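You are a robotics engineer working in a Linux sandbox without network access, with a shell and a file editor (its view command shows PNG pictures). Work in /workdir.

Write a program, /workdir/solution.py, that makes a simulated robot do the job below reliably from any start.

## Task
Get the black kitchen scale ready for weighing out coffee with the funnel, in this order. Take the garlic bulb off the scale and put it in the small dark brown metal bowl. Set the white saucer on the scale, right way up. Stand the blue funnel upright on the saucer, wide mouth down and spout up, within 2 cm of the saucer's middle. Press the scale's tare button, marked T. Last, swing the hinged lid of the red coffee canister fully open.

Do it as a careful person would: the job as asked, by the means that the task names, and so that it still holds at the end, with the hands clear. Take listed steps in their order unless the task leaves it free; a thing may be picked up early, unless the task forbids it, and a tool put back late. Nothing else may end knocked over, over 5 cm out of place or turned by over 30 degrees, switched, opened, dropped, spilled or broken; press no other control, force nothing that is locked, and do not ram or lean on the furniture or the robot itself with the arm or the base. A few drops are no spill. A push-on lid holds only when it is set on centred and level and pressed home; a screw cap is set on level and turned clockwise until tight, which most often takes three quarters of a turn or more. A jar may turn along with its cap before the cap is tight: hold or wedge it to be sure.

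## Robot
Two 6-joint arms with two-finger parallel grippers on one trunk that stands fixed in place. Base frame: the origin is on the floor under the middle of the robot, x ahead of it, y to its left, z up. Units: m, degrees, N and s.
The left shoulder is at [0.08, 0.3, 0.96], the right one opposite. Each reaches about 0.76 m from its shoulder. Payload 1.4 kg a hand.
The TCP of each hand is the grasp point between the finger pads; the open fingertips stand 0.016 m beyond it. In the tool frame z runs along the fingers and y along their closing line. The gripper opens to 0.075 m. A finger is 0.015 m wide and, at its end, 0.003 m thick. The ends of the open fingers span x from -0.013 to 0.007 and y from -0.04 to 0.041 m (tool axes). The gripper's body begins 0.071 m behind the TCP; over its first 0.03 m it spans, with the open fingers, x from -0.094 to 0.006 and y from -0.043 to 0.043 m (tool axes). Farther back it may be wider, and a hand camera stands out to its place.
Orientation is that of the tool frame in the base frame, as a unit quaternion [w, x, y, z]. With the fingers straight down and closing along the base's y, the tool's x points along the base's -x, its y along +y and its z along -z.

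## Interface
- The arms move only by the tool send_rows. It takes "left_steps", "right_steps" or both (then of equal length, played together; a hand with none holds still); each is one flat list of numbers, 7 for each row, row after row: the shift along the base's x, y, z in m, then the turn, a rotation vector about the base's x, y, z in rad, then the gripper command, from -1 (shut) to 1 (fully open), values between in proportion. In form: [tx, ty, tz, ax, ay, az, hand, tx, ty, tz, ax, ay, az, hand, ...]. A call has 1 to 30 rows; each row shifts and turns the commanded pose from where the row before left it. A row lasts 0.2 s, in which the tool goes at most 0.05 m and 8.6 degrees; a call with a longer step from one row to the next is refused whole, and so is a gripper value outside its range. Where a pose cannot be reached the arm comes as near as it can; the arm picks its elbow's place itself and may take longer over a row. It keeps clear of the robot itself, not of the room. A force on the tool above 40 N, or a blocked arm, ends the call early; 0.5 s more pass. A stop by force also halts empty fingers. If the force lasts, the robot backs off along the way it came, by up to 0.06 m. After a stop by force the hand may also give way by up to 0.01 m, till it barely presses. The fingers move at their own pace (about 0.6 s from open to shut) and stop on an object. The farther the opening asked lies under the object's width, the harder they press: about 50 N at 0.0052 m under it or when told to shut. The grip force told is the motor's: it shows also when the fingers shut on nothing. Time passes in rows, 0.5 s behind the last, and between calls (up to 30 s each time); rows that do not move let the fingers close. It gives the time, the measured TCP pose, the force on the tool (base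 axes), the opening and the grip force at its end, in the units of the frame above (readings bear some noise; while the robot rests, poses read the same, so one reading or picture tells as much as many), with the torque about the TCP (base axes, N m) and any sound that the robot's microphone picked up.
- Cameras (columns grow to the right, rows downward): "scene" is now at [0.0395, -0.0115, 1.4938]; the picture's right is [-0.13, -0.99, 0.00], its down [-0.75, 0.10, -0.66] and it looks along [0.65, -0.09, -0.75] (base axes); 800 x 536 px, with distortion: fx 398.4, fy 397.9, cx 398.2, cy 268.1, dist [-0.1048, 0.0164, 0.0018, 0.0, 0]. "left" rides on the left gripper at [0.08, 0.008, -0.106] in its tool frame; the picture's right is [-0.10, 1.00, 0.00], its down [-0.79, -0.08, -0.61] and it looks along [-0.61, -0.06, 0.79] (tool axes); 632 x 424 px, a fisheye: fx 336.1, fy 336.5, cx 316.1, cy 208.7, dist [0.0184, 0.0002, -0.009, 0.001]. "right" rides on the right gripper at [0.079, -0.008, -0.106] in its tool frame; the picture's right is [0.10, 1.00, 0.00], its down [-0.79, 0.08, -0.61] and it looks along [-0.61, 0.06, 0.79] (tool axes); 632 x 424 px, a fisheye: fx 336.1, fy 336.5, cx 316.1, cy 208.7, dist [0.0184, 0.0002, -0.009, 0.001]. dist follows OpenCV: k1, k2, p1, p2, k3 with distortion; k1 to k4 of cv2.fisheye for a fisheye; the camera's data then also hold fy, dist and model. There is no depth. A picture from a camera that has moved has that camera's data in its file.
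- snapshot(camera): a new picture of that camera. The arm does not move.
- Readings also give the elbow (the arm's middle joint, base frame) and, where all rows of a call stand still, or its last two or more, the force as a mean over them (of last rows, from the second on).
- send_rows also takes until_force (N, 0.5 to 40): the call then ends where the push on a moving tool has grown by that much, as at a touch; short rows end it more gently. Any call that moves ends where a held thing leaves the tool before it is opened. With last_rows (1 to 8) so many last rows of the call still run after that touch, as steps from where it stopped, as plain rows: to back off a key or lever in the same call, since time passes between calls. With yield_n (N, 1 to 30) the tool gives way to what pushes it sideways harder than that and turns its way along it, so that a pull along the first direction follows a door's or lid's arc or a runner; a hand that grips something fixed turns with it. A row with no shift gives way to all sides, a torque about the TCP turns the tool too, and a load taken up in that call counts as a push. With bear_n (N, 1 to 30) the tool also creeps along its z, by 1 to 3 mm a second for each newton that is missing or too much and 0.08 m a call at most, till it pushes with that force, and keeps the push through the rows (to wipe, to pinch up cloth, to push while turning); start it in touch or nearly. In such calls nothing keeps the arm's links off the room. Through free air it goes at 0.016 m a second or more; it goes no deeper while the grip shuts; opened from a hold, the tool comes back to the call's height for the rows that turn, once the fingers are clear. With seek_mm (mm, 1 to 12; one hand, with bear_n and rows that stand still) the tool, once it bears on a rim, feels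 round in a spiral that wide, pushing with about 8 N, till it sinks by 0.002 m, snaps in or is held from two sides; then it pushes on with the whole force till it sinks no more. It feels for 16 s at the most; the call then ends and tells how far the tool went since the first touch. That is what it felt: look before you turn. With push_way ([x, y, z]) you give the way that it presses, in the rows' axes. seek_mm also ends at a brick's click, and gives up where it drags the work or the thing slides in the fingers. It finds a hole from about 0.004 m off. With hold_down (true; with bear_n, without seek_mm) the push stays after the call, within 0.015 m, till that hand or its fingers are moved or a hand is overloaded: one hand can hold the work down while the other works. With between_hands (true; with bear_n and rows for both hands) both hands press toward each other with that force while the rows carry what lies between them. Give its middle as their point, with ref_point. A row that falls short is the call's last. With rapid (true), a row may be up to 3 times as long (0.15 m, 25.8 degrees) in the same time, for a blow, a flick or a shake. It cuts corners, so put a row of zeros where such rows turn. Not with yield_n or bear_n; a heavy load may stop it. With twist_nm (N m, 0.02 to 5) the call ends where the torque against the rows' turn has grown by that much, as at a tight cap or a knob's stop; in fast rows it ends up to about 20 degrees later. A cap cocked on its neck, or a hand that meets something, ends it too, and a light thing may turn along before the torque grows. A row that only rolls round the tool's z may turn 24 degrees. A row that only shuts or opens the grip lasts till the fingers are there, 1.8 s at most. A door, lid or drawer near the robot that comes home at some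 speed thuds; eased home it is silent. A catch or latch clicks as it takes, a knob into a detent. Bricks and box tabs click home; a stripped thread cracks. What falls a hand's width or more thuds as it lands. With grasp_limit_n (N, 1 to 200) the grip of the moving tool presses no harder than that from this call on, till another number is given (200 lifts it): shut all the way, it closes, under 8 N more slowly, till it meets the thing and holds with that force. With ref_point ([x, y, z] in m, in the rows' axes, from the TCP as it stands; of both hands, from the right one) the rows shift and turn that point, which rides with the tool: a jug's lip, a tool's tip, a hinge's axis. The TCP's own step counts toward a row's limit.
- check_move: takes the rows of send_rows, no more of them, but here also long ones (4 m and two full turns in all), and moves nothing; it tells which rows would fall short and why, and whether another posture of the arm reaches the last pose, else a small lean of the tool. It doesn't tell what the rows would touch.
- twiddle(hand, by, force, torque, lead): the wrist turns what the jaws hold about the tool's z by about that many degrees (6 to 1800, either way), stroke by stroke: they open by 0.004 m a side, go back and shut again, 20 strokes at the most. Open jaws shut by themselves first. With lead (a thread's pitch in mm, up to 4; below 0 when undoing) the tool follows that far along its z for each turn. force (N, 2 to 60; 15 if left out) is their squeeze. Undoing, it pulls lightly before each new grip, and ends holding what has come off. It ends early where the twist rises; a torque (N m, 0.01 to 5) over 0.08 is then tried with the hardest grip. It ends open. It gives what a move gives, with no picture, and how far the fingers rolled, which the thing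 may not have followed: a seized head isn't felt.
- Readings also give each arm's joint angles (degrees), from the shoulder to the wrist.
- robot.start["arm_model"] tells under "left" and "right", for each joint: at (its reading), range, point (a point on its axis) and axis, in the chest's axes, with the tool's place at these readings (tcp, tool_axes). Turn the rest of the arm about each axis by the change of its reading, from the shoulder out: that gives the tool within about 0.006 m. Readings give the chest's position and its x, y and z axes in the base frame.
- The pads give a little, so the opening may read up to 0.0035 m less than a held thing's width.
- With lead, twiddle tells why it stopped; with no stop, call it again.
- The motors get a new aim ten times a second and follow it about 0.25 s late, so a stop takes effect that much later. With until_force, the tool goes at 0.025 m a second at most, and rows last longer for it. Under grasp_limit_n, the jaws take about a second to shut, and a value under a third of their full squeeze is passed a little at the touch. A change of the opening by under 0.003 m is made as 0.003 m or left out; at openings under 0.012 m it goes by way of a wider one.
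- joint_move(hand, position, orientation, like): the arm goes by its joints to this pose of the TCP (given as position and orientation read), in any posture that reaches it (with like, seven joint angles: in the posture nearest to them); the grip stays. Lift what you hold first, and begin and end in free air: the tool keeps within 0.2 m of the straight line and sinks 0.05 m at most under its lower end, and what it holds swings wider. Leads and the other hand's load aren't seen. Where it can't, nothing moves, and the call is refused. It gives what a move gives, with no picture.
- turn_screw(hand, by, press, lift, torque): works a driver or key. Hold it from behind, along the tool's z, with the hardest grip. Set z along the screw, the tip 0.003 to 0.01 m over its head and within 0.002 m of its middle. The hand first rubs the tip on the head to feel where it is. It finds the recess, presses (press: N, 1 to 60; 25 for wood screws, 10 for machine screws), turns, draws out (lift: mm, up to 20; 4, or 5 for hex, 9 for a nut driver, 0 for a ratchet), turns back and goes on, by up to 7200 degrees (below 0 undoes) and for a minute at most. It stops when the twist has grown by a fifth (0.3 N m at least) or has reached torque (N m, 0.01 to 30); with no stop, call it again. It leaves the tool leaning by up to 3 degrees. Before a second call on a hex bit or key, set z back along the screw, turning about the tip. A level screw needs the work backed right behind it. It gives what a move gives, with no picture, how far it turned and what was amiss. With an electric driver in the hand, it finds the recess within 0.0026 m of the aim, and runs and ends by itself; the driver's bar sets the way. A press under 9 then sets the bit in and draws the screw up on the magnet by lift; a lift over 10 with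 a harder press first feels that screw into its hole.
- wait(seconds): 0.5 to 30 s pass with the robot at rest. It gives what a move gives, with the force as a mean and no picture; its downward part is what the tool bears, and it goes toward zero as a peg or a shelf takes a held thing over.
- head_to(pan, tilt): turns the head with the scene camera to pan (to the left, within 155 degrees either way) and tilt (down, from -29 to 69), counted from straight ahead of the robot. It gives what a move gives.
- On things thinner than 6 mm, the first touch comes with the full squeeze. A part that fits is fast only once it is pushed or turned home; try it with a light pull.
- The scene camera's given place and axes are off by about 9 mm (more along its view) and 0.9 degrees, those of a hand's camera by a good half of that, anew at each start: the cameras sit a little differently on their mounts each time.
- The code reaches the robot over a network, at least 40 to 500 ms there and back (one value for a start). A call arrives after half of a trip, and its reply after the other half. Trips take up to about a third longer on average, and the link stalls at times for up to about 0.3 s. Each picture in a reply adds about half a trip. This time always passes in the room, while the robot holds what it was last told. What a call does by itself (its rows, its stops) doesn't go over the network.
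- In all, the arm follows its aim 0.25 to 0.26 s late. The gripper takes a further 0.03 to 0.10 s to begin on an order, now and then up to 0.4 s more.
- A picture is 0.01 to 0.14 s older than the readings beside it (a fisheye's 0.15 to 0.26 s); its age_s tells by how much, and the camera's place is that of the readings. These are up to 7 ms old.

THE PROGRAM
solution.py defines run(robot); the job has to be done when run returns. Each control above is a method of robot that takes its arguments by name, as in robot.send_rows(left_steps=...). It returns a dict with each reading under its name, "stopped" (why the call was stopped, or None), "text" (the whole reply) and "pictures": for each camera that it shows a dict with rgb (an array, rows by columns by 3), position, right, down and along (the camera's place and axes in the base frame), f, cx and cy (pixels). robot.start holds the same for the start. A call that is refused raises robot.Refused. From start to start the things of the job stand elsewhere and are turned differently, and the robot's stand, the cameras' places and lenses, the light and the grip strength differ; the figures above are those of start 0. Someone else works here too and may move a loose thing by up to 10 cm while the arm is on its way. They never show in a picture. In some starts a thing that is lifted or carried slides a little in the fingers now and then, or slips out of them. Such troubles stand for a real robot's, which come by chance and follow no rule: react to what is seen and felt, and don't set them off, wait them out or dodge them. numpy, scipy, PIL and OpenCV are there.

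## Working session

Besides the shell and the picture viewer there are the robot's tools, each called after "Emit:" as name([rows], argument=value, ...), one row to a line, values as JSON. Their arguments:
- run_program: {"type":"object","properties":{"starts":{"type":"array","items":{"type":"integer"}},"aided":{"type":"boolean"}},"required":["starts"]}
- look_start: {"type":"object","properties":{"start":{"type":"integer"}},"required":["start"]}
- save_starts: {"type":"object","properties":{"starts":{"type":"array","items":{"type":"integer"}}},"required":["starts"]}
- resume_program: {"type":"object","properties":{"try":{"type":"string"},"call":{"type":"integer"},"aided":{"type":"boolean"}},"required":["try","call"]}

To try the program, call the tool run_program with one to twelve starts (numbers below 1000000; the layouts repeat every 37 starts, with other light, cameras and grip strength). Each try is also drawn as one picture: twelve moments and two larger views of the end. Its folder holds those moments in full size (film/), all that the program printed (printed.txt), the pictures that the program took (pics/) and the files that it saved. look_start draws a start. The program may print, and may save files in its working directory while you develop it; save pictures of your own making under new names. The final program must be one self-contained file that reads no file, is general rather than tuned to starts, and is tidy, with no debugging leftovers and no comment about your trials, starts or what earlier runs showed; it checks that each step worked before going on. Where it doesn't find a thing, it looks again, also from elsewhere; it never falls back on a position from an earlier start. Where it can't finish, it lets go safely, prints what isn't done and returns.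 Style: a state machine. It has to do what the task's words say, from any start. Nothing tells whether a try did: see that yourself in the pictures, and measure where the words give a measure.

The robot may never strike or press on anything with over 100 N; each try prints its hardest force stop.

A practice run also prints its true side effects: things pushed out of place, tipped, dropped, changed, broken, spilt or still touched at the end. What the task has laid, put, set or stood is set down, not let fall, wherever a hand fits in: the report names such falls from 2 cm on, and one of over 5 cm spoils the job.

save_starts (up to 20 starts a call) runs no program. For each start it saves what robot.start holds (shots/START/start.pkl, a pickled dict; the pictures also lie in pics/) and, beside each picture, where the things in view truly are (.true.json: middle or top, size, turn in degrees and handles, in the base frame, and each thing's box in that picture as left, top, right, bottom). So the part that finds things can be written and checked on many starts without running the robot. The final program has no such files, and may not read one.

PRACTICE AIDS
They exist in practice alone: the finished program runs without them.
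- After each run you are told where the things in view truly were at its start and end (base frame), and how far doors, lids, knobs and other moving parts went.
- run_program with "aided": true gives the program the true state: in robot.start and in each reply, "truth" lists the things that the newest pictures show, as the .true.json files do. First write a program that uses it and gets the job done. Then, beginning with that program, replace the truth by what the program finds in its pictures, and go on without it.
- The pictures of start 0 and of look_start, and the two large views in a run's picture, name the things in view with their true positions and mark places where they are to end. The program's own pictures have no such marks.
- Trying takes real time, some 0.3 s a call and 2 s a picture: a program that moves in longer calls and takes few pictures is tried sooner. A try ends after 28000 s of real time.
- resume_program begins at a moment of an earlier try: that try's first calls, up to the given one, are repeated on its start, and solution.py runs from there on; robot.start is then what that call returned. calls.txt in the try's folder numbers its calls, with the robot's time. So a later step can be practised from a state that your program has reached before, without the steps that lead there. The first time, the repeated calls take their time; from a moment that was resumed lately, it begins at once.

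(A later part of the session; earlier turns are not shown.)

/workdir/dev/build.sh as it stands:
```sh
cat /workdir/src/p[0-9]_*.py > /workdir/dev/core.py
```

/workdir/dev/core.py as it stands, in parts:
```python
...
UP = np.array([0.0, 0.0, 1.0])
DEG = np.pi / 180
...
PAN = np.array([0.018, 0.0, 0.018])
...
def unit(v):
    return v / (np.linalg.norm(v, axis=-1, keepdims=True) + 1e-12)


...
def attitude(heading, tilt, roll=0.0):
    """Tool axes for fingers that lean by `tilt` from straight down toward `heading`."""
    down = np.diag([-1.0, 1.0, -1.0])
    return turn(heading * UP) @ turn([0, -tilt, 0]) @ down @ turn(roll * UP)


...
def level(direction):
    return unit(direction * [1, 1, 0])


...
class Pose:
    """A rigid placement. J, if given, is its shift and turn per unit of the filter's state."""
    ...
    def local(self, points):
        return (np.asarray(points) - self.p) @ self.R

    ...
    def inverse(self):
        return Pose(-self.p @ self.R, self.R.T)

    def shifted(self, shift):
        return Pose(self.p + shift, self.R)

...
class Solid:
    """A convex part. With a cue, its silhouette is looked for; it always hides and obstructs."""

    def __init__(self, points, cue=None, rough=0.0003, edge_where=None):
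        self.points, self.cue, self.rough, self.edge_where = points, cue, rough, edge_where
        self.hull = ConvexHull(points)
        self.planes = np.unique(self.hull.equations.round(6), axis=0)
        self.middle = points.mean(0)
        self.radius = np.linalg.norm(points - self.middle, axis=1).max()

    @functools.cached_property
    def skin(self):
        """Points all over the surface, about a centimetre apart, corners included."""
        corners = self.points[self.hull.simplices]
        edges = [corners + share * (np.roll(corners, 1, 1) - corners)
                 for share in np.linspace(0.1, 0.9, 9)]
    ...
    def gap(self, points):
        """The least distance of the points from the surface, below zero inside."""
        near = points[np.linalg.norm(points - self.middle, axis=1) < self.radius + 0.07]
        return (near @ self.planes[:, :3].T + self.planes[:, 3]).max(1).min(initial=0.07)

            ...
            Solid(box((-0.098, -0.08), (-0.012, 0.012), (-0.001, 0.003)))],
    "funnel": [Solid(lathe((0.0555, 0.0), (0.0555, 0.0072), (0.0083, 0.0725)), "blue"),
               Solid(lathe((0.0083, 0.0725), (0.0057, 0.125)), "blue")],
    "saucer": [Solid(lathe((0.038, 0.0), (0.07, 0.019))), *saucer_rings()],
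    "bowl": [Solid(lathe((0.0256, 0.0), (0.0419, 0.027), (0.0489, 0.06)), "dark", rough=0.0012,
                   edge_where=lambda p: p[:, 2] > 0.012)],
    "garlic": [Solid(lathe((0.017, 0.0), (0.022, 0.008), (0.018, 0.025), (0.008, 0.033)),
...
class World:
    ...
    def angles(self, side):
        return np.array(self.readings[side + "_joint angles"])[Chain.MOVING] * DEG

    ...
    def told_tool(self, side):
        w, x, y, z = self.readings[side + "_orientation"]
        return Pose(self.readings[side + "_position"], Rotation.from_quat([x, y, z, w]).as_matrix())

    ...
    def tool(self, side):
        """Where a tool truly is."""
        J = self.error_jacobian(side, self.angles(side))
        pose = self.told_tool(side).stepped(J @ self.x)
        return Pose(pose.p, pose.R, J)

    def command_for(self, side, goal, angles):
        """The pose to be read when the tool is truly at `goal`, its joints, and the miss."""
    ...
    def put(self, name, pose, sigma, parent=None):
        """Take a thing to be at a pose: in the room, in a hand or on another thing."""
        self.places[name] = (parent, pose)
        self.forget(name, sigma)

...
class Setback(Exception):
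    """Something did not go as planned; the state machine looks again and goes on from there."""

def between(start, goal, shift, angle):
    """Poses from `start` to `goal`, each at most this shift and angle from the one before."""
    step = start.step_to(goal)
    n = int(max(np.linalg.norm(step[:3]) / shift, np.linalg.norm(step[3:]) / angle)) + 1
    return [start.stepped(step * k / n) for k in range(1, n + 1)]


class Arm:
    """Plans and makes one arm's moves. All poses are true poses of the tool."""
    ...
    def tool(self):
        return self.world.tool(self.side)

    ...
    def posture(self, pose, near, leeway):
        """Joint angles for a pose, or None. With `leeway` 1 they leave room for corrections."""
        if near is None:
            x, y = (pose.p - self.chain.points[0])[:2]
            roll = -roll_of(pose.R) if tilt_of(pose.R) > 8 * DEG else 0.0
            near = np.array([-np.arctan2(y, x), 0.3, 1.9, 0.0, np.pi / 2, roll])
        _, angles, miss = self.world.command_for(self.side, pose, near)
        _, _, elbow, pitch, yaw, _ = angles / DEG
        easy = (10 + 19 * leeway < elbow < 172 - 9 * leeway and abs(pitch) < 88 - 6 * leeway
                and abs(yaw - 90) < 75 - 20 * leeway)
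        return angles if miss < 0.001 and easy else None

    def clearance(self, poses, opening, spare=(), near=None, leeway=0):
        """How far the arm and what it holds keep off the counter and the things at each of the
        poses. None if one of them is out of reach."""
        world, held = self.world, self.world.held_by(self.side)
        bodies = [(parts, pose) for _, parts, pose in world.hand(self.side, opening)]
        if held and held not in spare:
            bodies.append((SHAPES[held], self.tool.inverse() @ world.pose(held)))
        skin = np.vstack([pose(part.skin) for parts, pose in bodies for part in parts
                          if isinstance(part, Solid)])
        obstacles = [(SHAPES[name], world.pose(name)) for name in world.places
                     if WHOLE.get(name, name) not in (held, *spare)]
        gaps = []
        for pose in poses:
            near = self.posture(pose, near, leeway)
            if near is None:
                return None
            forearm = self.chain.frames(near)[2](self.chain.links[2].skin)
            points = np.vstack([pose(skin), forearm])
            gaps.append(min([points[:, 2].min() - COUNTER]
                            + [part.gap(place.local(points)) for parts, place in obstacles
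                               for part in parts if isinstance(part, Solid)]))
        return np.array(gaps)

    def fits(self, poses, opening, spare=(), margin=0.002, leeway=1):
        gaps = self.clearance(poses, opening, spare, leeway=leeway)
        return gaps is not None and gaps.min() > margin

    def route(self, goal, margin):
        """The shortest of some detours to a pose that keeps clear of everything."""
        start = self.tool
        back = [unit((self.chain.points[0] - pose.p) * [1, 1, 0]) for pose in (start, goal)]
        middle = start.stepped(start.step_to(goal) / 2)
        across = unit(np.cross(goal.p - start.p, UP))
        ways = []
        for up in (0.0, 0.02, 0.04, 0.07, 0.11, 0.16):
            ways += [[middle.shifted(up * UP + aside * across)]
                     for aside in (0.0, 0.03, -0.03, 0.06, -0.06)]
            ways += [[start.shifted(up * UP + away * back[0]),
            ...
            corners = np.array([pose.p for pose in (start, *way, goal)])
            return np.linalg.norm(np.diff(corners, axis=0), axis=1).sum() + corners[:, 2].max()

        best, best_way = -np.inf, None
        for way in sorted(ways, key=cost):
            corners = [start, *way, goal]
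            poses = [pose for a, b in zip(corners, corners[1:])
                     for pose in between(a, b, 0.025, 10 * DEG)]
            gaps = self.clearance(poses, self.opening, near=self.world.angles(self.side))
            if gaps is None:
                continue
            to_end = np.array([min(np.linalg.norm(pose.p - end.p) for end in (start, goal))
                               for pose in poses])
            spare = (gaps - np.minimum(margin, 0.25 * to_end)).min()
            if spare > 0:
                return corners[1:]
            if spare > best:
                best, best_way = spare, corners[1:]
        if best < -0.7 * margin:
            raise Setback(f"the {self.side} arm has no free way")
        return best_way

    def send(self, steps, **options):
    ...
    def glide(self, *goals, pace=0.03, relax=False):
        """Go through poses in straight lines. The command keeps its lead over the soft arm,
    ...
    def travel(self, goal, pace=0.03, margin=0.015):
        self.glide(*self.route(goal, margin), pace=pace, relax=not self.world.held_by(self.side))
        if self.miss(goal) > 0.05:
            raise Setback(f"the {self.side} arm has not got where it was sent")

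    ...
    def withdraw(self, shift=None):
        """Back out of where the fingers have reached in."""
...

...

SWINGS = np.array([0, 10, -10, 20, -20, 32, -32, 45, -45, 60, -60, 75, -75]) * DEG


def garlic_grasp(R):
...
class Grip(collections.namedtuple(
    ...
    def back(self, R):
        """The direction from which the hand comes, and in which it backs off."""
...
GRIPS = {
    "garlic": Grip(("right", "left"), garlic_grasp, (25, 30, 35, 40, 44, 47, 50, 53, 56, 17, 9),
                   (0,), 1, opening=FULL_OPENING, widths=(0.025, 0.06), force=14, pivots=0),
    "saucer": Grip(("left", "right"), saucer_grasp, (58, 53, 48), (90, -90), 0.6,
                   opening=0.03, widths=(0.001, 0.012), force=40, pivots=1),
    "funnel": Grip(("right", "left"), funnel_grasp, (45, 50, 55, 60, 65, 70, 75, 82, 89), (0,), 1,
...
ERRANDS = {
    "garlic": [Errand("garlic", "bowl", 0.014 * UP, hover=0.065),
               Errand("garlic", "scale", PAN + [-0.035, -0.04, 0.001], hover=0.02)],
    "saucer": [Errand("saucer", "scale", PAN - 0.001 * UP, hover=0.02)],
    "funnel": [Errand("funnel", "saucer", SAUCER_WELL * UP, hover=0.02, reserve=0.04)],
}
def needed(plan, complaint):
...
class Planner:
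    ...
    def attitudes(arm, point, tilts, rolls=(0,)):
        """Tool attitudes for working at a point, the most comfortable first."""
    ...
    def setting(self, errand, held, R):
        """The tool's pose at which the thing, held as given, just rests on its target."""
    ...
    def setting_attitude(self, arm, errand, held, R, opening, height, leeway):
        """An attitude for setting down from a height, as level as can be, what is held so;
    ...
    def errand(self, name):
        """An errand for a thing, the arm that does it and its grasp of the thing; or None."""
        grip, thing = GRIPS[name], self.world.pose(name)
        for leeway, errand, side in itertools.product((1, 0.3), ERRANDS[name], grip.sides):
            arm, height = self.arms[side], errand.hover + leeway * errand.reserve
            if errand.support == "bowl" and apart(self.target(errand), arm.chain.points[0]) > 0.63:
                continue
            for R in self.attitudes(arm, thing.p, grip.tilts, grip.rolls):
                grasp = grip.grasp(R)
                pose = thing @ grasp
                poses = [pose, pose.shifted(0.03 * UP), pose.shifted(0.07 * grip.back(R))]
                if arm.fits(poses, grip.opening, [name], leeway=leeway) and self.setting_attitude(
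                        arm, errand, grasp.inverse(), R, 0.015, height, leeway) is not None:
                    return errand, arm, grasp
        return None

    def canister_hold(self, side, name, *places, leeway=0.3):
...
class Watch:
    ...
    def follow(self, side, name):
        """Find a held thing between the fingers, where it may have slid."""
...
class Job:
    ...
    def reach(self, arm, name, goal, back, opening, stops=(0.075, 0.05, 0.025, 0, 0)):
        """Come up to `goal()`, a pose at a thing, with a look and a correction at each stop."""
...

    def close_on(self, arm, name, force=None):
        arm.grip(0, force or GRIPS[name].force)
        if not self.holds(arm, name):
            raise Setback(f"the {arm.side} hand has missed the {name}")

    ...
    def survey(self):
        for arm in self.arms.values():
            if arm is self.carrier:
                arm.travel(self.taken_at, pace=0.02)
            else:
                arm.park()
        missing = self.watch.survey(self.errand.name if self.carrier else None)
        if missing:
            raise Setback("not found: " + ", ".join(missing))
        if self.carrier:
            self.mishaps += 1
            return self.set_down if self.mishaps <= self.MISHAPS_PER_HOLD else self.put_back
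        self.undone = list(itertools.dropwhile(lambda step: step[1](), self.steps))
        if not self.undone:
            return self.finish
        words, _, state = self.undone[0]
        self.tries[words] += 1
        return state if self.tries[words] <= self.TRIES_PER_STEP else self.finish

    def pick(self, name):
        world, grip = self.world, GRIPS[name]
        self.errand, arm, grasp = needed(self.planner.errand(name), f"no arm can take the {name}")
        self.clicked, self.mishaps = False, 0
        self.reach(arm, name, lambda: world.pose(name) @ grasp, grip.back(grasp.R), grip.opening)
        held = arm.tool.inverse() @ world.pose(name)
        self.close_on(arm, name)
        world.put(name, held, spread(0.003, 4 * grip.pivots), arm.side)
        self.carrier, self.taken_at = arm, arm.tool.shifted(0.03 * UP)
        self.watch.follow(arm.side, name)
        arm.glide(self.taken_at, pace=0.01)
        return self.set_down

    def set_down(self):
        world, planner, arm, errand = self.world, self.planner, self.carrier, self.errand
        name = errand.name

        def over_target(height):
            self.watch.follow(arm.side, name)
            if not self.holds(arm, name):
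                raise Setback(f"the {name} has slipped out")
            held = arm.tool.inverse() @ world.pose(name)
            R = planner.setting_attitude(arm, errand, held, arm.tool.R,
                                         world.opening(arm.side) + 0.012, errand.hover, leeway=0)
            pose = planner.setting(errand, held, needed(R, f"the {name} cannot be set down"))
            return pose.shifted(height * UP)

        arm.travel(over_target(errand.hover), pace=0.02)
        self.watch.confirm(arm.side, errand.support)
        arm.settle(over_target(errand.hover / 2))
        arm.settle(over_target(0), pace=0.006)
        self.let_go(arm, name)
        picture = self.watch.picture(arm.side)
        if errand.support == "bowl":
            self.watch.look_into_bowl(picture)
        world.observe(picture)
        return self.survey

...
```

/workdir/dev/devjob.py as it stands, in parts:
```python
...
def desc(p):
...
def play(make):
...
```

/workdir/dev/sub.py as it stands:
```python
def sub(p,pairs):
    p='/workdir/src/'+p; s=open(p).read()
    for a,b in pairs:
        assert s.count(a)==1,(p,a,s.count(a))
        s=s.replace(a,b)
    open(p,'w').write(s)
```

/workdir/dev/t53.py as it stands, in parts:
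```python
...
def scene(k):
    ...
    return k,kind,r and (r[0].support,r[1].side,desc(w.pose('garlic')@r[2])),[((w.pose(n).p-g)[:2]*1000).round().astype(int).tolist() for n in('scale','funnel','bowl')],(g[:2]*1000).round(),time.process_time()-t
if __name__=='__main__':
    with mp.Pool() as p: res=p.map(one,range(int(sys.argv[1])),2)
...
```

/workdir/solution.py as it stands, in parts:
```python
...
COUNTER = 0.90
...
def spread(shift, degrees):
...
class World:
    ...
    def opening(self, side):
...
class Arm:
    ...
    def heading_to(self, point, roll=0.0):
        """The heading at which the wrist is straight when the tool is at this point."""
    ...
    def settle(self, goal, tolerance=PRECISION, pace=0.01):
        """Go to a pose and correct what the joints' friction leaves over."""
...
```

```bash
cd /workdir/dev; cp -r ../src ../src_v4; cat > e1.py <<'E'
from sub import sub
sub('p1_geometry.py',[
('''    """A convex part. With a cue, its silhouette is looked for; it always hides and obstructs."""

    def __init__(self, points, cue=None, rough=0.0003, edge_where=None):
        self.points, self.cue, self.rough, self.edge_where = points, cue, rough, edge_where
        self.hull = ConvexHull(points)
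''','''    """A convex part. With a cue, its silhouette is looked for; it always hides and obstructs.
    Where space is tight, the hand may nudge it aside by `gives`."""

    def __init__(self, points, cue=None, rough=0.0003, edge_where=None, gives=0.0):
        self.points, self.cue, self.rough, self.edge_where = points, cue, rough, edge_where
        self.gives, self.hull = gives, ConvexHull(points)
'''),
('''(0.0083, 0.0725)), "blue"),
''','''(0.0083, 0.0725)), "blue",
                     gives=0.015),
'''),
('''edge_where=lambda p: p[:, 2] > 0.012)],''','''edge_where=lambda p: p[:, 2] > 0.012, gives=0.008)],'''),
])
sub('p4_motion.py',[
('''def between(start''','''class NoWay(Setback):
    """No free way was found, and the arm has not moved."""


def between(start'''),
('spare=(), near=None, leeway=0):','spare=(), near=None, leeway=0, tight=False):'),
('''                            + [part.gap(place.local(points)) for parts, place in obstacles
                               for part in parts if isinstance(part, Solid)]))''','''                            + [part.gap(place.local(points)) + tight * part.gives
                               for parts, place in obstacles for part in parts
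                               if isinstance(part, Solid)]))'''),
('''margin=0.002, leeway=1):
        gaps = self.clearance(poses, opening, spare, leeway=leeway)''','''margin=0.002, leeway=1, tight=False):
        gaps = self.clearance(poses, opening, spare, leeway=leeway, tight=tight)'''),
('raise Setback(f"the {self.side} arm has no free way")','raise NoWay(f"the {self.side} arm has no free way")'),
])
sub('p5_job.py',[
('''75, -75]) * DEG
''','''75, -75]) * DEG
LIFT = 0.03 * UP
'''),
('''        for leeway, errand, side in itertools.product((1, 0.3), ERRANDS[name], grip.sides):
''','''        for (leeway, tight), errand, side in itertools.product(
                ((1, False), (0.3, False), (0.3, True)), ERRANDS[name], grip.sides):
'''),
('''                poses = [pose, pose.shifted(0.03 * UP), pose.shifted(0.07 * grip.back(R))]
                if arm.fits(poses, grip.opening, [name], leeway=leeway) and self.setting_attitude(
                        arm, errand, grasp.inverse(), R, 0.015, height, leeway) is not None:
                    return errand, arm, grasp
        return None
''','''                poses = [pose, pose.shifted(LIFT), pose.shifted(0.07 * grip.back(R))]
                if not arm.fits(poses, grip.opening, [name], leeway=leeway, tight=tight):
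                    continue
                if self.setting_attitude(arm, errand, grasp.inverse(), R, 0.015, height,
                                         leeway) is not None:
                    return errand, arm, grasp
        return None

    def raking(self):
        """An arm, its pose round the garlic with the fingertips just above the scale's top, and
        a sideways stroke that leads away from the scale; or None."""
        grip, garlic = GRIPS["garlic"], self.world.pose("garlic")
        outward = garlic.p - self.world.pose("scale").p
        for arm in (self.arms[side] for side in grip.sides):
            for R in self.attitudes(arm, garlic.p, grip.tilts):
                grasp = grip.grasp(R).shifted(PAN[2] * UP)
                pose, stroke = garlic @ grasp, 0.045 * np.sign(outward @ R[:, 1]) * R[:, 1]
                if (arm.fits([pose, pose.shifted(0.07 * grip.back(R))], grip.opening, ["garlic"],
                             leeway=0.3, tight=True)
                        and arm.fits([pose.shifted(stroke)], grip.opening, ["garlic", "funnel"],
                                     margin=-0.02, leeway=0, tight=True)):
                    return arm, grasp, stroke
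        return None
'''),
('''    def close_on(self''','''    def draw_back(self):
        """Take the held thing back over the spot where it was taken, if there is a way."""
        with contextlib.suppress(NoWay):
            self.carrier.travel(self.taken_at, pace=0.02)

    def close_on(self'''),
('''            if arm is self.carrier:
                arm.travel(self.taken_at, pace=0.02)
''','''            if arm is self.carrier:
                self.draw_back()
'''),
('''        world, grip = self.world, GRIPS[name]
        self.errand, arm, grasp = needed(self.planner.errand(name), f"no arm can take the {name}")
        self.clicked, self.mishaps = False, 0
        self.reach(arm, name, lambda: world.pose(name) @ grasp, grip.back(grasp.R), grip.opening)
''','''        world, grip, plan = self.world, GRIPS[name], self.planner.errand(name)
        if plan is None and name == "garlic":
            return self.rake_garlic
        self.errand, arm, grasp = needed(plan, f"no arm can take the {name}")
        self.clicked, self.mishaps = False, 0

        def goal():
            pose = world.pose(name) @ grasp
            if any(arm.posture(at, None, leeway=0.1) is None for at in (pose, pose.shifted(LIFT))):
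                raise Setback(f"the {name} is harder to reach than it seemed")
            return pose

        self.reach(arm, name, goal, grip.back(grasp.R), grip.opening)
'''),
('arm, arm.tool.shifted(0.03 * UP)','arm, arm.tool.shifted(LIFT)'),
('''    def set_down(self):''','''    def rake_garlic(self):
        """No finger fits between the scale and garlic that lies against it: draw it away."""
        world, grip = self.world, GRIPS["garlic"]
        arm, grasp, stroke = needed(self.planner.raking(), "no arm can take the garlic")
        self.reach(arm, "garlic", lambda: world.pose("garlic") @ grasp, grip.back(grasp.R),
                   grip.opening)
        arm.glide(arm.tool.shifted(stroke), pace=0.004)
        arm.glide(arm.tool.shifted(-0.25 * stroke), pace=0.004, relax=True)
        arm.withdraw()
        return self.survey

    def set_down(self):'''),
('''        arm.travel(self.taken_at, pace=0.02)
        self.watch.follow(arm.side, name)
        thing =''','''        self.draw_back()
        self.watch.follow(arm.side, name)
        thing ='''),
])
E
python3 e1.py; sh build.sh; python3 lint.py core.py
cat > t55.py <<'E'
from t53 import *
def teleport(w,side,pose):
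    told,ang,miss=w.command_for(side,pose,Arm(side,w,None).posture(pose,None,0))
    q=Rotation.from_matrix(told.R).as_quat(); a=list(ang/DEG); a.insert(2,0.)
    w.readings={**w.readings,side+'_position':told.p,side+'_orientation':[q[3],*q[:3]],side+'_joint angles':a}
def push(w,arm,pose):
    """loose things give way to the hand and the garlic"""
    moved={}
    for n in('funnel','bowl'):
        for i in range(40):
            sp=[m for m in w.places if m!=n and m!='lid']
            g=arm.clearance([pose],.075,sp); v=(w.pose(n).p-w.pose('garlic').p)*[1,1,0]
            if (g is None or g[0]>-.0005) and np.linalg.norm(v)>{'funnel':.0755,'bowl':.061}[n]: break
            w.put(n,w.pose(n).shifted(.002*unit(v)),z); moved[n]=2*i+2
    return moved
def three(k):
    w,arms,P,kind=scene(k); log=[]
    for it in range(4):
        r=P.errand('garlic')
        if r:
            e,a,g=r; pose=w.pose('garlic')@g; log.append('pick %s %s %s'%(a.side[0],e.support,desc(pose)[-13:]))
            try: teleport(w,a.side,Pose([.25,w.chains[a.side].points[0][1],1.05],attitude(0,22*DEG))); a.route(pose.shifted(.075*GRIPS['garlic'].back(g.R)),.015)
            except Setback: log.append('NOWAY-IN')
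            teleport(w,a.side,pose.shifted(LIFT)); w.put('garlic',g.inverse(),z,a.side); a.opening=0
            R=P.setting_attitude(a,e,g.inverse(),pose.R,.06,e.hover,0)
            try: a.route(P.setting(e,g.inverse(),R).shifted(e.hover*UP),.015)
            except Setback: log.append('NOWAY-OUT')
            return k,log
        r=P.raking()
        if not r: return k,log+['FAIL']
        a,g,s=r; pose=w.pose('garlic')@g; m=push(w,a,pose); w.put('garlic',w.pose('garlic').shifted(s*(1-.017/.045)),z); m2=push(w,a,pose.shifted(s))
        log.append('rake %s %s %s %s'%(a.side[0],desc(pose)[-13:],m,m2))
    return k,log+['FAIL']
if __name__=='__main__':
    res=pickle.load(open('t53.pkl','rb')); bad=[r[0] for r in res if not r[2]]
    with mp.Pool() as p:
        for k,log in p.map(three,bad,1): print(k,res[k][3],' | '.join(log).replace("'",""))
E
time python3 t55.py
```

```text
unused in outline {'_step'}
1735 lines
12 [[64, 209], [149, 13], [-32, -62]] pick r bowl 1) h43 t25 r0
14 [[54, 167], [121, -24], [-18, -59]] pick r bowl 1) h68 t25 r0
16 [[40, 106], [46, -61], [-48, -212]] pick r bowl 2) h85 t17 r0 | NOWAY-IN
19 [[68, 181], [100, -34], [-44, -44]] pick r bowl 1) h39 t25 r0 | NOWAY-OUT
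23 [[79, 246], [124, 35], [-29, -65]] pick r bowl 1) h44 t25 r0
28 [[79, 166], [77, -5], [-54, -30]] pick r bowl 1) h22 t25 r0
31 [[-10, 106], [49, -59], [-122, -112]] rake r 9) h16 t25 r0 {funnel: 4} {funnel: 32} | pick r bowl 21) h3 t25 r0
32 [[20, 111], [24, -213], [-51, -78]] pick r bowl 0) h80 t40 r0
34 [[9, 153], [100, -17], [-72, -62]] pick r bowl 1) h15 t35 r0
35 [[33, 106], [96, -109], [-48, -122]] rake r 9) h27 t25 r0 {} {} | pick r bowl 1) h24 t30 r0
38 [[-34, 116], [60, -55], [-109, -199]] pick r bowl 0) h64 t40 r0
51 [[20, 106], [87, -85], [-52, -120]] rake r 9) h25 t30 r0 {} {} | pick r bowl 1) h22 t30 r0
54 [[57, 106], [95, -77], [-62, -143]] pick r bowl 1) h78 t30 r0
60 [[24, 106], [69, -105], [-84, -205]] rake r 9) h25 t35 r0 {} {} | pick r bowl 1) h23 t35 r0
65 [[-32, 106], [-36, -68], [-165, -90]] rake r 9) h-4 t30 r0 {funnel: 2} {funnel: 30} | pick r bowl 21) h3 t30 r0
72 [[36, 106], [99, -109], [-45, -122]] rake r 9) h27 t25 r0 {} {} | pick r bowl 1) h24 t30 r0
75 [[-34, 106], [60, -65], [-109, -209]] rake r 9) h20 t35 r0 {} {funnel: 22} | pick r bowl 21) h7 t35 r0
77 [[1, 106], [39, -66], [-118, -61]] rake r 9) h16 t25 r0 {funnel: 4} {funnel: 40} | pick r bowl 21) h2 t25 r0
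78 [[70, 176], [113, -25], [-9, -61]] pick r bowl 1) h81 t30 r0
86 [[26, 106], [111, -90], [-70, -165]] rake r 9) h19 t35 r0 {} {} | pick r bowl 1) h17 t35 r0
102 [[43, 106], [41, -65], [-90, -90]] rake r 9) h18 t25 r0 {funnel: 4} {funnel: 40} | pick r bowl 21) h5 t25 r0
108 [[18, 160], [109, -10], [-63, -55]] pick r bowl 1) h14 t30 r0
109 [[56, 171], [119, -44], [-25, -57]] pick r bowl 1) h53 t25 r0
113 [[-5, 119], [44, -70], [-132, -146]] pick r bowl 1) h64 t35 r0
137 [[-5, 122], [77, -41], [-92, -205]] pick r bowl 1) h51 t30 r0 | NOWAY-OUT
143 [[40, 135], [44, -189], [-31, -54]] pick r bowl 1) h50 t25 r0
148 [[-5, 119], [94, -55], [-111, -152]] rake r 8) h22 t40 r0 {} {bowl: 22} | pick r bowl 0) h20 t44 r0
real	3m53.676s
user	6m18.917s
sys	0m0.922s
```

```bash
cd /workdir/dev; cat > t56.py <<'E'
from t55 import *
np.set_printoptions(precision=0,suppress=True,linewidth=190)
w,arms,P,kind=scene(16); e,a,g=P.errand('garlic'); pose=w.pose('garlic')@g
teleport(w,a.side,Pose([.25,w.chains[a.side].points[0][1],1.05],attitude(0,22*DEG)))
goal=pose.shifted(.075*GRIPS['garlic'].back(g.R)); print(desc(goal),a.posture(goal,None,0)/DEG,a.clearance([goal],.075)*1000)
near=w.angles('right')
for p in between(a.tool,goal,.025,10*DEG):
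    _,near,miss=w.command_for('right',p,near); c=a.clearance([p],.075,near=near); print(desc(p),near/DEG,round(miss*1000,1),c if c is None else c*1000)
print(w.pose('bowl').p*1000,w.pose('funnel').p*1000)
E
python3 t56.py
```

```text
Traceback (most recent call last):
  File "/workdir/dev/t56.py", line 5, in <module>
    goal=pose.shifted(.075*GRIPS['garlic'].back(g.R)); print(desc(goal),a.posture(goal,None,0)/DEG,a.clearance([goal],.075)*1000)
                                                                        ~~~~~~~~~~~~~~~~~~~~~~^~~~
TypeError: unsupported operand type(s) for /: 'NoneType' and 'float'
```

```bash
cd /workdir/dev; python3 - <<'E'
import re
s=open('t56.py').read().replace("print(desc(goal),a.posture(goal,None,0)/DEG,a.clearance([goal],.075)*1000)","print(desc(goal),a.posture(pose,None,0)/DEG)")
s=s.replace("for p in between(a.tool,goal,.025,10*DEG):","for p in between(a.tool,goal,.025,10*DEG)[-6:]:")
open('t56.py','w').write(s)
E
python3 t56.py
```

```text
(491 -122 993) h85 t17 r0 [ 24.  42.  59.  68.  74. -57.]
(398 -190 1015) h50 t19 r-3 [ 17.   9.  86.  67.  79. -32.] 0.0 [39.]
(417 -177 1011) h56 t18 r-3 [ 18.  15.  80.  68.  78. -37.] 0.2 [51.]
(436 -163 1006) h63 t18 r-2 [ 19.  21.  73.  71.  77. -43.] 0.3 [36.]
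(454 -149 1002) h70 t18 r-2 [ 20.  27.  65.  75.  76. -48.] 0.3 [27.]
(473 -135 998) h78 t17 r-1 [ 21.  35.  54.  80.  75. -54.] 0.0 [14.]
(491 -122 993) h85 t17 r-0 [ 21.  44.  38.  86.  74. -60.] 9.1 None
[ 445. -310.  900.] [ 539. -159.  900.]
```

```bash
cd /workdir/dev; cat > e2.py <<'E'
from sub import sub
sub('p4_motion.py',[
('abs(pitch) < 88 - 6 * leeway','abs(pitch) < 86.5 - 4.5 * leeway'),
('''    def route(self, goal, margin):
        """The shortest of some detours to a pose that keeps clear of everything."""
''','''    def route(self, goal, margin, tight=False):
        """The shortest of some detours to a pose that keeps clear of everything. Only where
        there is none may it brush the things that give way."""
'''),
('''            gaps = self.clearance(poses, self.opening, near=self.world.angles(self.side))
''','''            gaps = self.clearance(poses, self.opening, near=self.world.angles(self.side),
                                  tight=tight)
'''),
('''        if best < -0.7 * margin:
            raise NoWay(f"the {self.side} arm has no free way")
        return best_way
''','''        if best > -0.7 * margin:
            return best_way
        if tight:
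            raise NoWay(f"the {self.side} arm has no free way")
        return self.route(goal, margin, tight=True)
'''),
])
sub('p5_job.py',[
('pose.shifted(LIFT), pose.shifted(0.07 * grip.back(R))]','pose.shifted(LIFT), pose.shifted(0.08 * grip.back(R))]'),
('''                if (arm.fits([pose, pose.shifted(0.07 * grip.back(R))], grip.opening, ["garlic"],
                             leeway=0.3, tight=True)
                        and arm.fits([pose.shifted(stroke)], grip.opening, ["garlic", "funnel"],
                                     margin=-0.02, leeway=0, tight=True)):
                    return arm, grasp, stroke
''','''                way_in = [pose, pose.shifted(0.08 * grip.back(R))]
                if all(arm.fits(poses, grip.opening, spare, leeway=0.3, tight=True)
                       for poses, spare in ((way_in, ["garlic"]),
                                            ([pose.shifted(stroke)], ["garlic", "funnel"]))):
                    return arm, grasp, stroke
'''),
])
E
python3 e2.py; sh build.sh; python3 lint.py core.py
python3 - <<'E'
s=open('t55.py').read()
s=s[:s.index("if __name__")]+'''if __name__=='__main__':
    a,b=map(int,sys.argv[1:3]); extra=list(map(int,sys.argv[3:])); c=collections.Counter()
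    with mp.Pool() as p:
        for k,log in p.imap(three,extra+list(range(a,b)),1):
            t=' | '.join(log).replace("'",""); c[tuple(x.split()[0] for x in log)]+=1
            if k in extra or 'FAIL' in t or 'NOWAY' in t or 'bowl:' in t: print(k,t,flush=True)
    print(c)
'''
open('t55.py','w').write(s)
E
time timeout 570 python3 t55.py 150 290 16 19 137 148
```

```text
unused in outline {'_step'}
1739 lines
16 pick l scale ) h-88 t44 r0
19 pick r bowl 1) h39 t25 r0
137 pick r bowl 1) h51 t30 r0 | NOWAY-OUT
148 rake r 8) h22 t40 r0 {} {bowl: 22} | pick r bowl 0) h20 t44 r0
204 rake r 38) h2 t40 r0 {} {funnel: 4, bowl: 6} | pick r bowl ) h-12 t44 r0multiprocessing.pool.RemoteTraceback: 
"""
Traceback (most recent call last):
  File "/workdir/dev/t55.py", line 24, in three
    teleport(w,a.side,pose.shifted(LIFT)); w.put('garlic',g.inverse(),z,a.side); a.opening=0
    ~~~~~~~~^^^^^^^^^^^^^^^^^^^^^^^^^^^^^
  File "/workdir/dev/t55.py", line 3, in teleport
    told,ang,miss=w.command_for(side,pose,Arm(side,w,None).posture(pose,None,0))
                  ~~~~~~~~~~~~~^^^^^^^^^^^^^^^^^^^^^^^^^^^^^^^^^^^^^^^^^^^^^^^^^
  File "/workdir/dev/core.py", line 569, in command_for
    told = goal.stepped(-self.error_jacobian(side, angles) @ self.x)
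                         ~~~~~~~~~~~~~~~~~~~^^^^^^^^^^^^^^
  File "/workdir/dev/core.py", line 557, in error_jacobian
    J[:, both] = self.chains[side].error_modes(angles)
                 ~~~~~~~~~~~~~~~~~~~~~~~~~~~~~^^^^^^^^
  File "/workdir/dev/core.py", line 500, in error_modes
    tool, points, jacobian = self.forward(angles)
                             ~~~~~~~~~~~~^^^^^^^^
  File "/workdir/dev/core.py", line 477, in forward
    frames = self.frames(angles)
  File "/workdir/dev/core.py", line 470, in frames
    for point, axis, change in zip(self.points, self.axes, angles - self.at):
                                                           ~~~~~~~^~~~~~~~~
TypeError: unsupported operand type(s) for -: 'NoneType' and 'float'
"""

The above exception was the direct cause of the following exception:

Traceback (most recent call last):
  File "/workdir/dev/t55.py", line 37, in <module>
    for k,log in p.imap(three,extra+list(range(a,b)),1):
                 ~~~~~~^^^^^^^^^^^^^^^^^^^^^^^^^^^^^^^^
TypeError: unsupported operand type(s) for -: 'NoneType' and 'float'

real	3m57.142s
user	6m56.534s
sys	0m1.268s
```

```bash
cd /workdir/dev; cat > e3.py <<'E'
from sub import sub
sub('p5_job.py',[
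('''            if any(arm.posture(at, None, leeway=0.1) is None for at in (pose, pose.shifted(LIFT))):
''','''            if arm.clearance([pose, pose.shifted(LIFT)], grip.opening, leeway=0.1) is None:
'''),
])
E
python3 e3.py; sh build.sh
sed -i 's/def teleport(w,side,pose):/def teleport(w,side,pose,via=None):/; s/Arm(side,w,None).posture(pose,None,0))/Arm(side,w,None).posture(pose,via and Arm(side,w,None).posture(via,None,0),0))/; s/teleport(w,a.side,pose.shifted(LIFT));/teleport(w,a.side,pose.shifted(LIFT),pose);/' t55.py
cat > t56.py <<'E'
from t55 import *
np.set_printoptions(precision=0,suppress=True,linewidth=190)
w,arms,P,kind=scene(137); e,a,g=P.errand('garlic'); pose=w.pose('garlic')@g
teleport(w,a.side,pose.shifted(LIFT),pose); w.put('garlic',g.inverse(),z,a.side); a.opening=0
R=P.setting_attitude(a,e,g.inverse(),pose.R,.06,e.hover,0); goal=P.setting(e,g.inverse(),R).shifted(e.hover*UP)
print(desc(a.tool),w.angles('right')/DEG,desc(goal),a.clearance([a.tool],0)*1000,a.clearance([goal],0)*1000,w.pose('funnel').p*1000)
near=w.angles('right'); s=a.tool
for way in ([goal],[s.shifted(.04*UP),goal],[s.shifted(-.05*level(s.p-a.chain.points[0])),goal]):
  ps=[p for u,v in zip([s]+way,way) for p in between(u,v,.025,10*DEG)]
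  c=[a.clearance([p],0,near=near) for p in ps]; print([x if x is None else round(x[0]*1000) for x in c])
E
python3 t56.py
```

```text
(585 -122 951) h51 t30 r0 [ 16.  62.  18.  74.  74. -32.] (499 -324 1003) h-3 t22 r0 [20.] [19.] [ 664. -160.  900.]
[29, 37, 44, 44, 37, 18, 6, 9, 14, 19]
[None, None, None, 50, 64, 49, 25, 17, 17, 18, 19]
[24, 30, 36, 42, 39, 25, 7, 7, 13, 19]
```

```bash
cd /workdir/dev; time timeout 575 python3 t55.py 205 330 137 2>&1 | tail -20
```

```text
137 pick r bowl 1) h51 t30 r0
Counter({('pick',): 119, ('rake', 'pick'): 7})
real	4m10.403s
user	7m33.519s
sys	0m1.012s
```

```bash
cd /workdir/dev; cat > sol_wedge.py <<'E'
import sys; sys.path.insert(0,'/workdir/dev')
from devjob import *
class Wedger(DevJob):
    """Practice only: leaves the garlic in awkward places, to exercise the recovery."""
    def __init__(s,robot):
        super().__init__(robot); s.k=0; s.steps=s.undone=s.steps[:1]; s.TRIES_PER_STEP=14
    def rake_garlic(s):
        print('== RAKE'); return super().rake_garlic()
    def set_down(s):
        w,a=s.world,s.carrier
        if s.k>=3 or a.side!='right': return super().set_down()
        sc,fu,bo=(w.pose(n).p for n in('scale','funnel','bowl')); k=s.k; s.k+=1
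        if k==0: p=np.array([min(fu[0]-.03,sc[0]+.06,.62),sc[1]-.108,0])
        elif k==1: p=bo+.07*level(bo-a.chain.points[0]+[0,.1,0])
        else: p=np.array([min(sc[0]+.02,.6),sc[1]-.108,0])
        held=a.tool.inverse()@w.pose('garlic'); R=attitude(a.heading_to(p),35*DEG); th=Pose(R=R)@held
        for h in np.arange(.02,.09,.01):
            pose=Pose(np.r_[p[:2],COUNTER+h]-th.p,R)
            if a.fits([pose],.06,[],0.001,0): break
        print('== LEAVE',k,(p*1000).round(),h)
        a.travel(pose,pace=.02,margin=.008); a.settle(pose,.003)
        a.way_out=.05*UP; w.put('garlic',Pose([*p[:2],COUNTER]),spread([.02,.02,.005],[5,5,0])); s.carrier=None
        a.grip(w.opening(a.side)+.012); a.withdraw(); return s.survey
def run(robot):
    play(lambda: Wedger(robot))
E
cp sol_wedge.py ../solution.py; python3 -c "
import pickle
E,L=pickle.load(open('errs.pkl','rb'))
for s in sorted(L):
    T=L[s]; sc=T['kitchen scale']['centre']; f=T['funnel']['centre']; print(s,sc[0],round(f[0]-sc[0],2),round(f[1]-sc[1],3),end=' | ')"
```

```text
0 0.63 0.1 -0.184 | 1 0.58 0.09 -0.181 | 2 0.58 0.05 -0.199 | 3 0.58 0.04 -0.181 | 4 0.58 0.04 -0.211 | 5 0.58 0.08 -0.174 | 6 0.58 0.04 -0.179 | 7 0.48 0.09 -0.219 | 8 0.48 0.09 -0.214 | 9 0.58 0.06 -0.171 | 10 0.58 0.09 -0.217 | 11 0.58 0.08 -0.195 | 12 0.63 0.08 -0.206 | 13 0.58 0.05 -0.225 | 14 0.58 0.07 -0.201 | 15 0.53 0.09 -0.191 | 16 0.53 0.0 -0.172 | 17 0.58 0.04 -0.193 | 18 0.58 0.07 -0.197 | 19 0.63 0.03 -0.225 | 20 0.53 0.07 -0.196 | 21 0.58 0.08 -0.176 | 22 0.58 0.09 -0.21 | 23 0.63 0.05 -0.221 | 24 0.58 0.09 -0.192 | 25 0.58 0.07 -0.179 | 26 0.58 0.08 -0.173 | 27 0.58 0.1 -0.181 | 28 0.58 -0.0 -0.181 | 29 0.58 0.02 -0.195 | 30 0.58 0.04 -0.219 | 31 0.58 0.05 -0.169 | 32 0.58 0.0 -0.334 | 33 0.58 0.08 -0.207 | 34 0.63 0.09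 -0.18 | 35 0.58 0.06 -0.225 | 36 0.58 0.05 -0.206 | 
```

Emit:
run_program(starts=[28,26,7], aided=true)

```text
start 28: the program ran to its end; ended at 385 s after 221 calls; force stops 0; side effects: none; picture: runs/046_start28/film.png
truly, at the start (base frame, m): garlic middle [0.663, -0.084, 0.936], turned -150.0 degrees; copper bowl middle [0.447, -0.246, 0.93], turned -91.0 degrees; saucer middle [0.476, 0.131, 0.911], turned 102.0 degrees; kitchen scale pan top [0.598, -0.05, 0.918], turned -90.0 degrees; funnel middle [0.578, -0.231, 0.962], turned -90.0 degrees; kitchen scale tare button middle [0.494, -0.105, 0.919], slid to -0.0 (shut 0.0, open 0.002); coffee canister lid middle [0.658, 0.15, 0.989], turned to -0.0 degrees (shut 0.0, open 105.0); front right gas knob middle [0.56, 0.5, 0.919], turned to 0.0 degrees (shut 0.0, open 180.0); kitchen scale middle [0.58, -0.05, 0.909], turned -90.0 degrees; back right gas knob middle [0.56, 0.563, 0.919], turned to 0.0 degrees (shut 0.0, open 180.0); utensil unit top drawer middle [0.644, -0.265, 0.719], slid to 0.0 (shut 0.0, open 0.43); coffee canister middle [0.66, 0.15, 0.942], turned -90.0 degrees; matches box middle [0.68, -0.39, 0.915], turned -90.0 degrees; back middle gas knob middle [0.56, 0.625, 0.919], turned to 0.0 degrees (shut 0.0, open 180.0)
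truly, at the end (base frame, m): garlic middle [0.436, -0.254, 0.916], turned 5.0 degrees; copper bowl middle [0.435, -0.255, 0.93], turned -101.0 degrees; saucer middle [0.476, 0.131, 0.911], turned 102.0 degrees; kitchen scale pan top [0.598, -0.05, 0.918], turned -90.0 degrees; funnel middle [0.61, -0.293, 0.962], turned -89.0 degrees; kitchen scale tare button middle [0.494, -0.105, 0.919], slid to -0.0 (shut 0.0, open 0.002); coffee canister lid middle [0.658, 0.15, 0.989], turned to -0.0 degrees (shut 0.0, open 105.0); silicone pot grip middle [0.35, -0.592, 1.051], turned -90.0 degrees; oven function knob middle [0.391, -0.628, 1.18], turned to 0.0 degrees (shut 0.0, open 120.0); silicone pot grip middle [0.35, -0.676, 1.051], turned -90.0 degrees; front right gas knob middle [0.56, 0.5, 0.919], turned to 0.0 degrees (shut 0.0, open 180.0); back right gas knob middle [0.56, 0.563, 0.919], turned to 0.0 degrees (shut 0.0, open 180.0)
truly, parts that move: kitchen scale tare button slides from 0 (shut) to 2 (open) mm: -0 at the start, -0 to -0 on the way, -0 at the end; coffee canister lid turns from 0 (shut) to 105 (open) degrees: -0 at the start, -0 to -0 on the way, -0 at the end; front right gas knob turns from 0 (shut) to 180 (open) degrees: 0 at the start, 0 to 0 on the way, 0 at the end; back right gas knob turns from 0 (shut) to 180 (open) degrees: 0 at the start, 0 to 0 on the way, 0 at the end; utensil unit top drawer slides from 0 (shut) to 430 (open) mm: 0 at the start, 0 to 0 on the way, 0 at the end; back middle gas knob turns from 0 (shut) to 180 (open) degrees: 0 at the start, 0 to 0 on the way, 0 at the end; oven function knob turns from 0 (shut) to 120 (open) degrees: 0 at the start, 0 to 0 on the way, 0 at the end; utensil unit second drawer slides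 from 0 (shut) to 430 (open) mm: 0 at the start, 0 to 0 on the way, 0 at the end

start 26: the program ran to its end; ended at 262 s after 144 calls; force stops 0; side effects: none; picture: runs/046_start26/film.png
truly, at the start (base frame, m): garlic middle [0.657, -0.016, 0.936], turned 102.0 degrees; copper bowl middle [0.493, -0.327, 0.93], turned 59.0 degrees; saucer middle [0.47, 0.255, 0.911], turned -54.0 degrees; kitchen scale pan top [0.598, 0.0, 0.918], turned -90.0 degrees; funnel middle [0.662, -0.173, 0.962], turned -90.0 degrees; kitchen scale tare button middle [0.494, -0.055, 0.919], slid to -0.0 (shut 0.0, open 0.002); coffee canister lid middle [0.658, 0.2, 0.989], turned to -0.0 degrees (shut 0.0, open 105.0); silicone pot grip middle [0.35, -0.542, 1.051], turned -90.0 degrees; front right gas knob middle [0.56, 0.55, 0.919], turned to 0.0 degrees (shut 0.0, open 180.0); coffee canister middle [0.66, 0.2, 0.942], turned -90.0 degrees; matches box middle [0.68, -0.34, 0.915], turned -90.0 degrees; utensil unit top drawer middle [0.644, -0.215, 0.719], slid to 0.0 (shut 0.0, open 0.43); back right gas knob middle [0.56, 0.613, 0.919], turned to 0.0 degrees (shut 0.0, open 180.0); kitchen scale middle [0.58, 0.0, 0.909], turned -90.0 degrees
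truly, at the end (base frame, m): garlic middle [0.491, -0.326, 0.923], turned 98.0 degrees; copper bowl middle [0.493, -0.327, 0.93], turned 61.0 degrees; saucer middle [0.47, 0.255, 0.911], turned -54.0 degrees; kitchen scale pan top [0.598, 0.0, 0.918], turned -90.0 degrees; funnel middle [0.673, -0.184, 0.962], turned -88.0 degrees; kitchen scale tare button middle [0.494, -0.055, 0.919], slid to -0.0 (shut 0.0, open 0.002); coffee canister lid middle [0.658, 0.2, 0.989], turned to -0.0 degrees (shut 0.0, open 105.0); silicone pot grip middle [0.35, -0.542, 1.051], turned -90.0 degrees; oven function knob middle [0.391, -0.577, 1.18], turned to 0.0 degrees (shut 0.0, open 120.0); silicone pot grip middle [0.35, -0.626, 1.051], turned -90.0 degrees; front right gas knob middle [0.56, 0.55, 0.919], turned to 0.0 degrees (shut 0.0, open 180.0); strainer middle [0.6, -0.423, 1.291], turned -90.0 degrees
truly, parts that move: kitchen scale tare button slides from 0 (shut) to 2 (open) mm: -0 at the start, -0 to -0 on the way, -0 at the end; coffee canister lid turns from 0 (shut) to 105 (open) degrees: -0 at the start, -0 to -0 on the way, -0 at the end; front right gas knob turns from 0 (shut) to 180 (open) degrees: 0 at the start, 0 to 0 on the way, 0 at the end; utensil unit top drawer slides from 0 (shut) to 430 (open) mm: 0 at the start, 0 to 0 on the way, 0 at the end; back right gas knob turns from 0 (shut) to 180 (open) degrees: 0 at the start, 0 to 0 on the way, 0 at the end; oven function knob turns from 0 (shut) to 120 (open) degrees: 0 at the start, 0 to 0 on the way, 0 at the end; utensil unit second drawer slides from 0 (shut) to 430 (open) mm: 0 at the start, 0 to 0 on the way, 0 at the end

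start 7: the program ran to its end; ended at 250 s after 158 calls; force stops 0; side effects: none; picture: runs/046_start7/film.png
truly, at the start (base frame, m): garlic middle [0.493, 0.042, 0.936], turned 162.0 degrees; copper bowl middle [0.369, -0.187, 0.93], turned -42.0 degrees; saucer middle [0.371, 0.219, 0.911], turned 108.0 degrees; kitchen scale pan top [0.498, 0.0, 0.918], turned -90.0 degrees; funnel middle [0.574, -0.219, 0.962], turned -90.0 degrees; kitchen scale tare button middle [0.394, -0.055, 0.919], slid to -0.0 (shut 0.0, open 0.002); coffee canister lid middle [0.558, 0.2, 0.989], turned to -0.0 degrees (shut 0.0, open 105.0); matches box middle [0.58, -0.34, 0.915], turned -90.0 degrees; strainer middle [0.5, -0.423, 1.291], turned -90.0 degrees; wooden spoon middle [0.747, -0.198, 1.05], turned -162.0 degrees; coffee canister middle [0.56, 0.2, 0.942], turned -90.0 degrees; tea strainer middle [0.67, -0.434, 1.279], turned -90.0 degrees; kitchen scale middle [0.48, 0.0, 0.909], turned -90.0 degrees; spoon crock middle [0.795, -0.2, 0.975], turned -90.0 degrees; utensil unit top drawer middle [0.544, -0.215, 0.719], slid to 0.0 (shut 0.0, open 0.43); wooden spoon middle [0.801, -0.273, 1.089], turned -147.0 degrees
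truly, at the end (base frame, m): garlic middle [0.369, -0.186, 0.923], turned 18.0 degrees; copper bowl middle [0.366, -0.188, 0.93], turned -39.0 degrees; saucer middle [0.371, 0.219, 0.911], turned 108.0 degrees; kitchen scale pan top [0.498, 0.0, 0.918], turned -90.0 degrees; funnel middle [0.574, -0.219, 0.962], turned -90.0 degrees; kitchen scale tare button middle [0.394, -0.055, 0.919], slid to -0.0 (shut 0.0, open 0.002); coffee canister lid middle [0.558, 0.2, 0.989], turned to -0.0 degrees (shut 0.0, open 105.0); silicone pot grip middle [0.25, -0.542, 1.051], turned -90.0 degrees; silicone pot grip middle [0.25, -0.626, 1.051], turned -90.0 degrees; strainer middle [0.5, -0.423, 1.291], turned -90.0 degrees; front right gas knob middle [0.46, 0.55, 0.919], turned to 0.0 degrees (shut 0.0, open 180.0); coffee canister middle [0.56, 0.2, 0.942], turned -90.0 degrees; matches box middle [0.58, -0.34, 0.915], turned -90.0 degrees; back right gas knob middle [0.46, 0.612, 0.919], turned to 0.0 degrees (shut 0.0, open 180.0); kitchen scale middle [0.48, 0.0, 0.909], turned -90.0 degrees; printed tea towel middle [0.25, -0.732, 0.968], its own corners [[0.24, -0.674, 0.824], [0.245, -0.783, 0.823], [0.253, -0.786, 0.862], [0.259, -0.675, 0.859]], 6% lying open
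truly, parts that move: kitchen scale tare button slides from 0 (shut) to 2 (open) mm: -0 at the start, -0 to -0 on the way, -0 at the end; coffee canister lid turns from 0 (shut) to 105 (open) degrees: -0 at the start, -0 to -0 on the way, -0 at the end; utensil unit top drawer slides from 0 (shut) to 430 (open) mm: 0 at the start, 0 to 0 on the way, 0 at the end; front right gas knob turns from 0 (shut) to 180 (open) degrees: 0 at the start, 0 to 0 on the way, 0 at the end; back right gas knob turns from 0 (shut) to 180 (open) degrees: 0 at the start, 0 to 0 on the way, 0 at the end; oven function knob turns from 0 (shut) to 120 (open) degrees: 0 at the start, 0 to 0 on the way, 0 at the end
```

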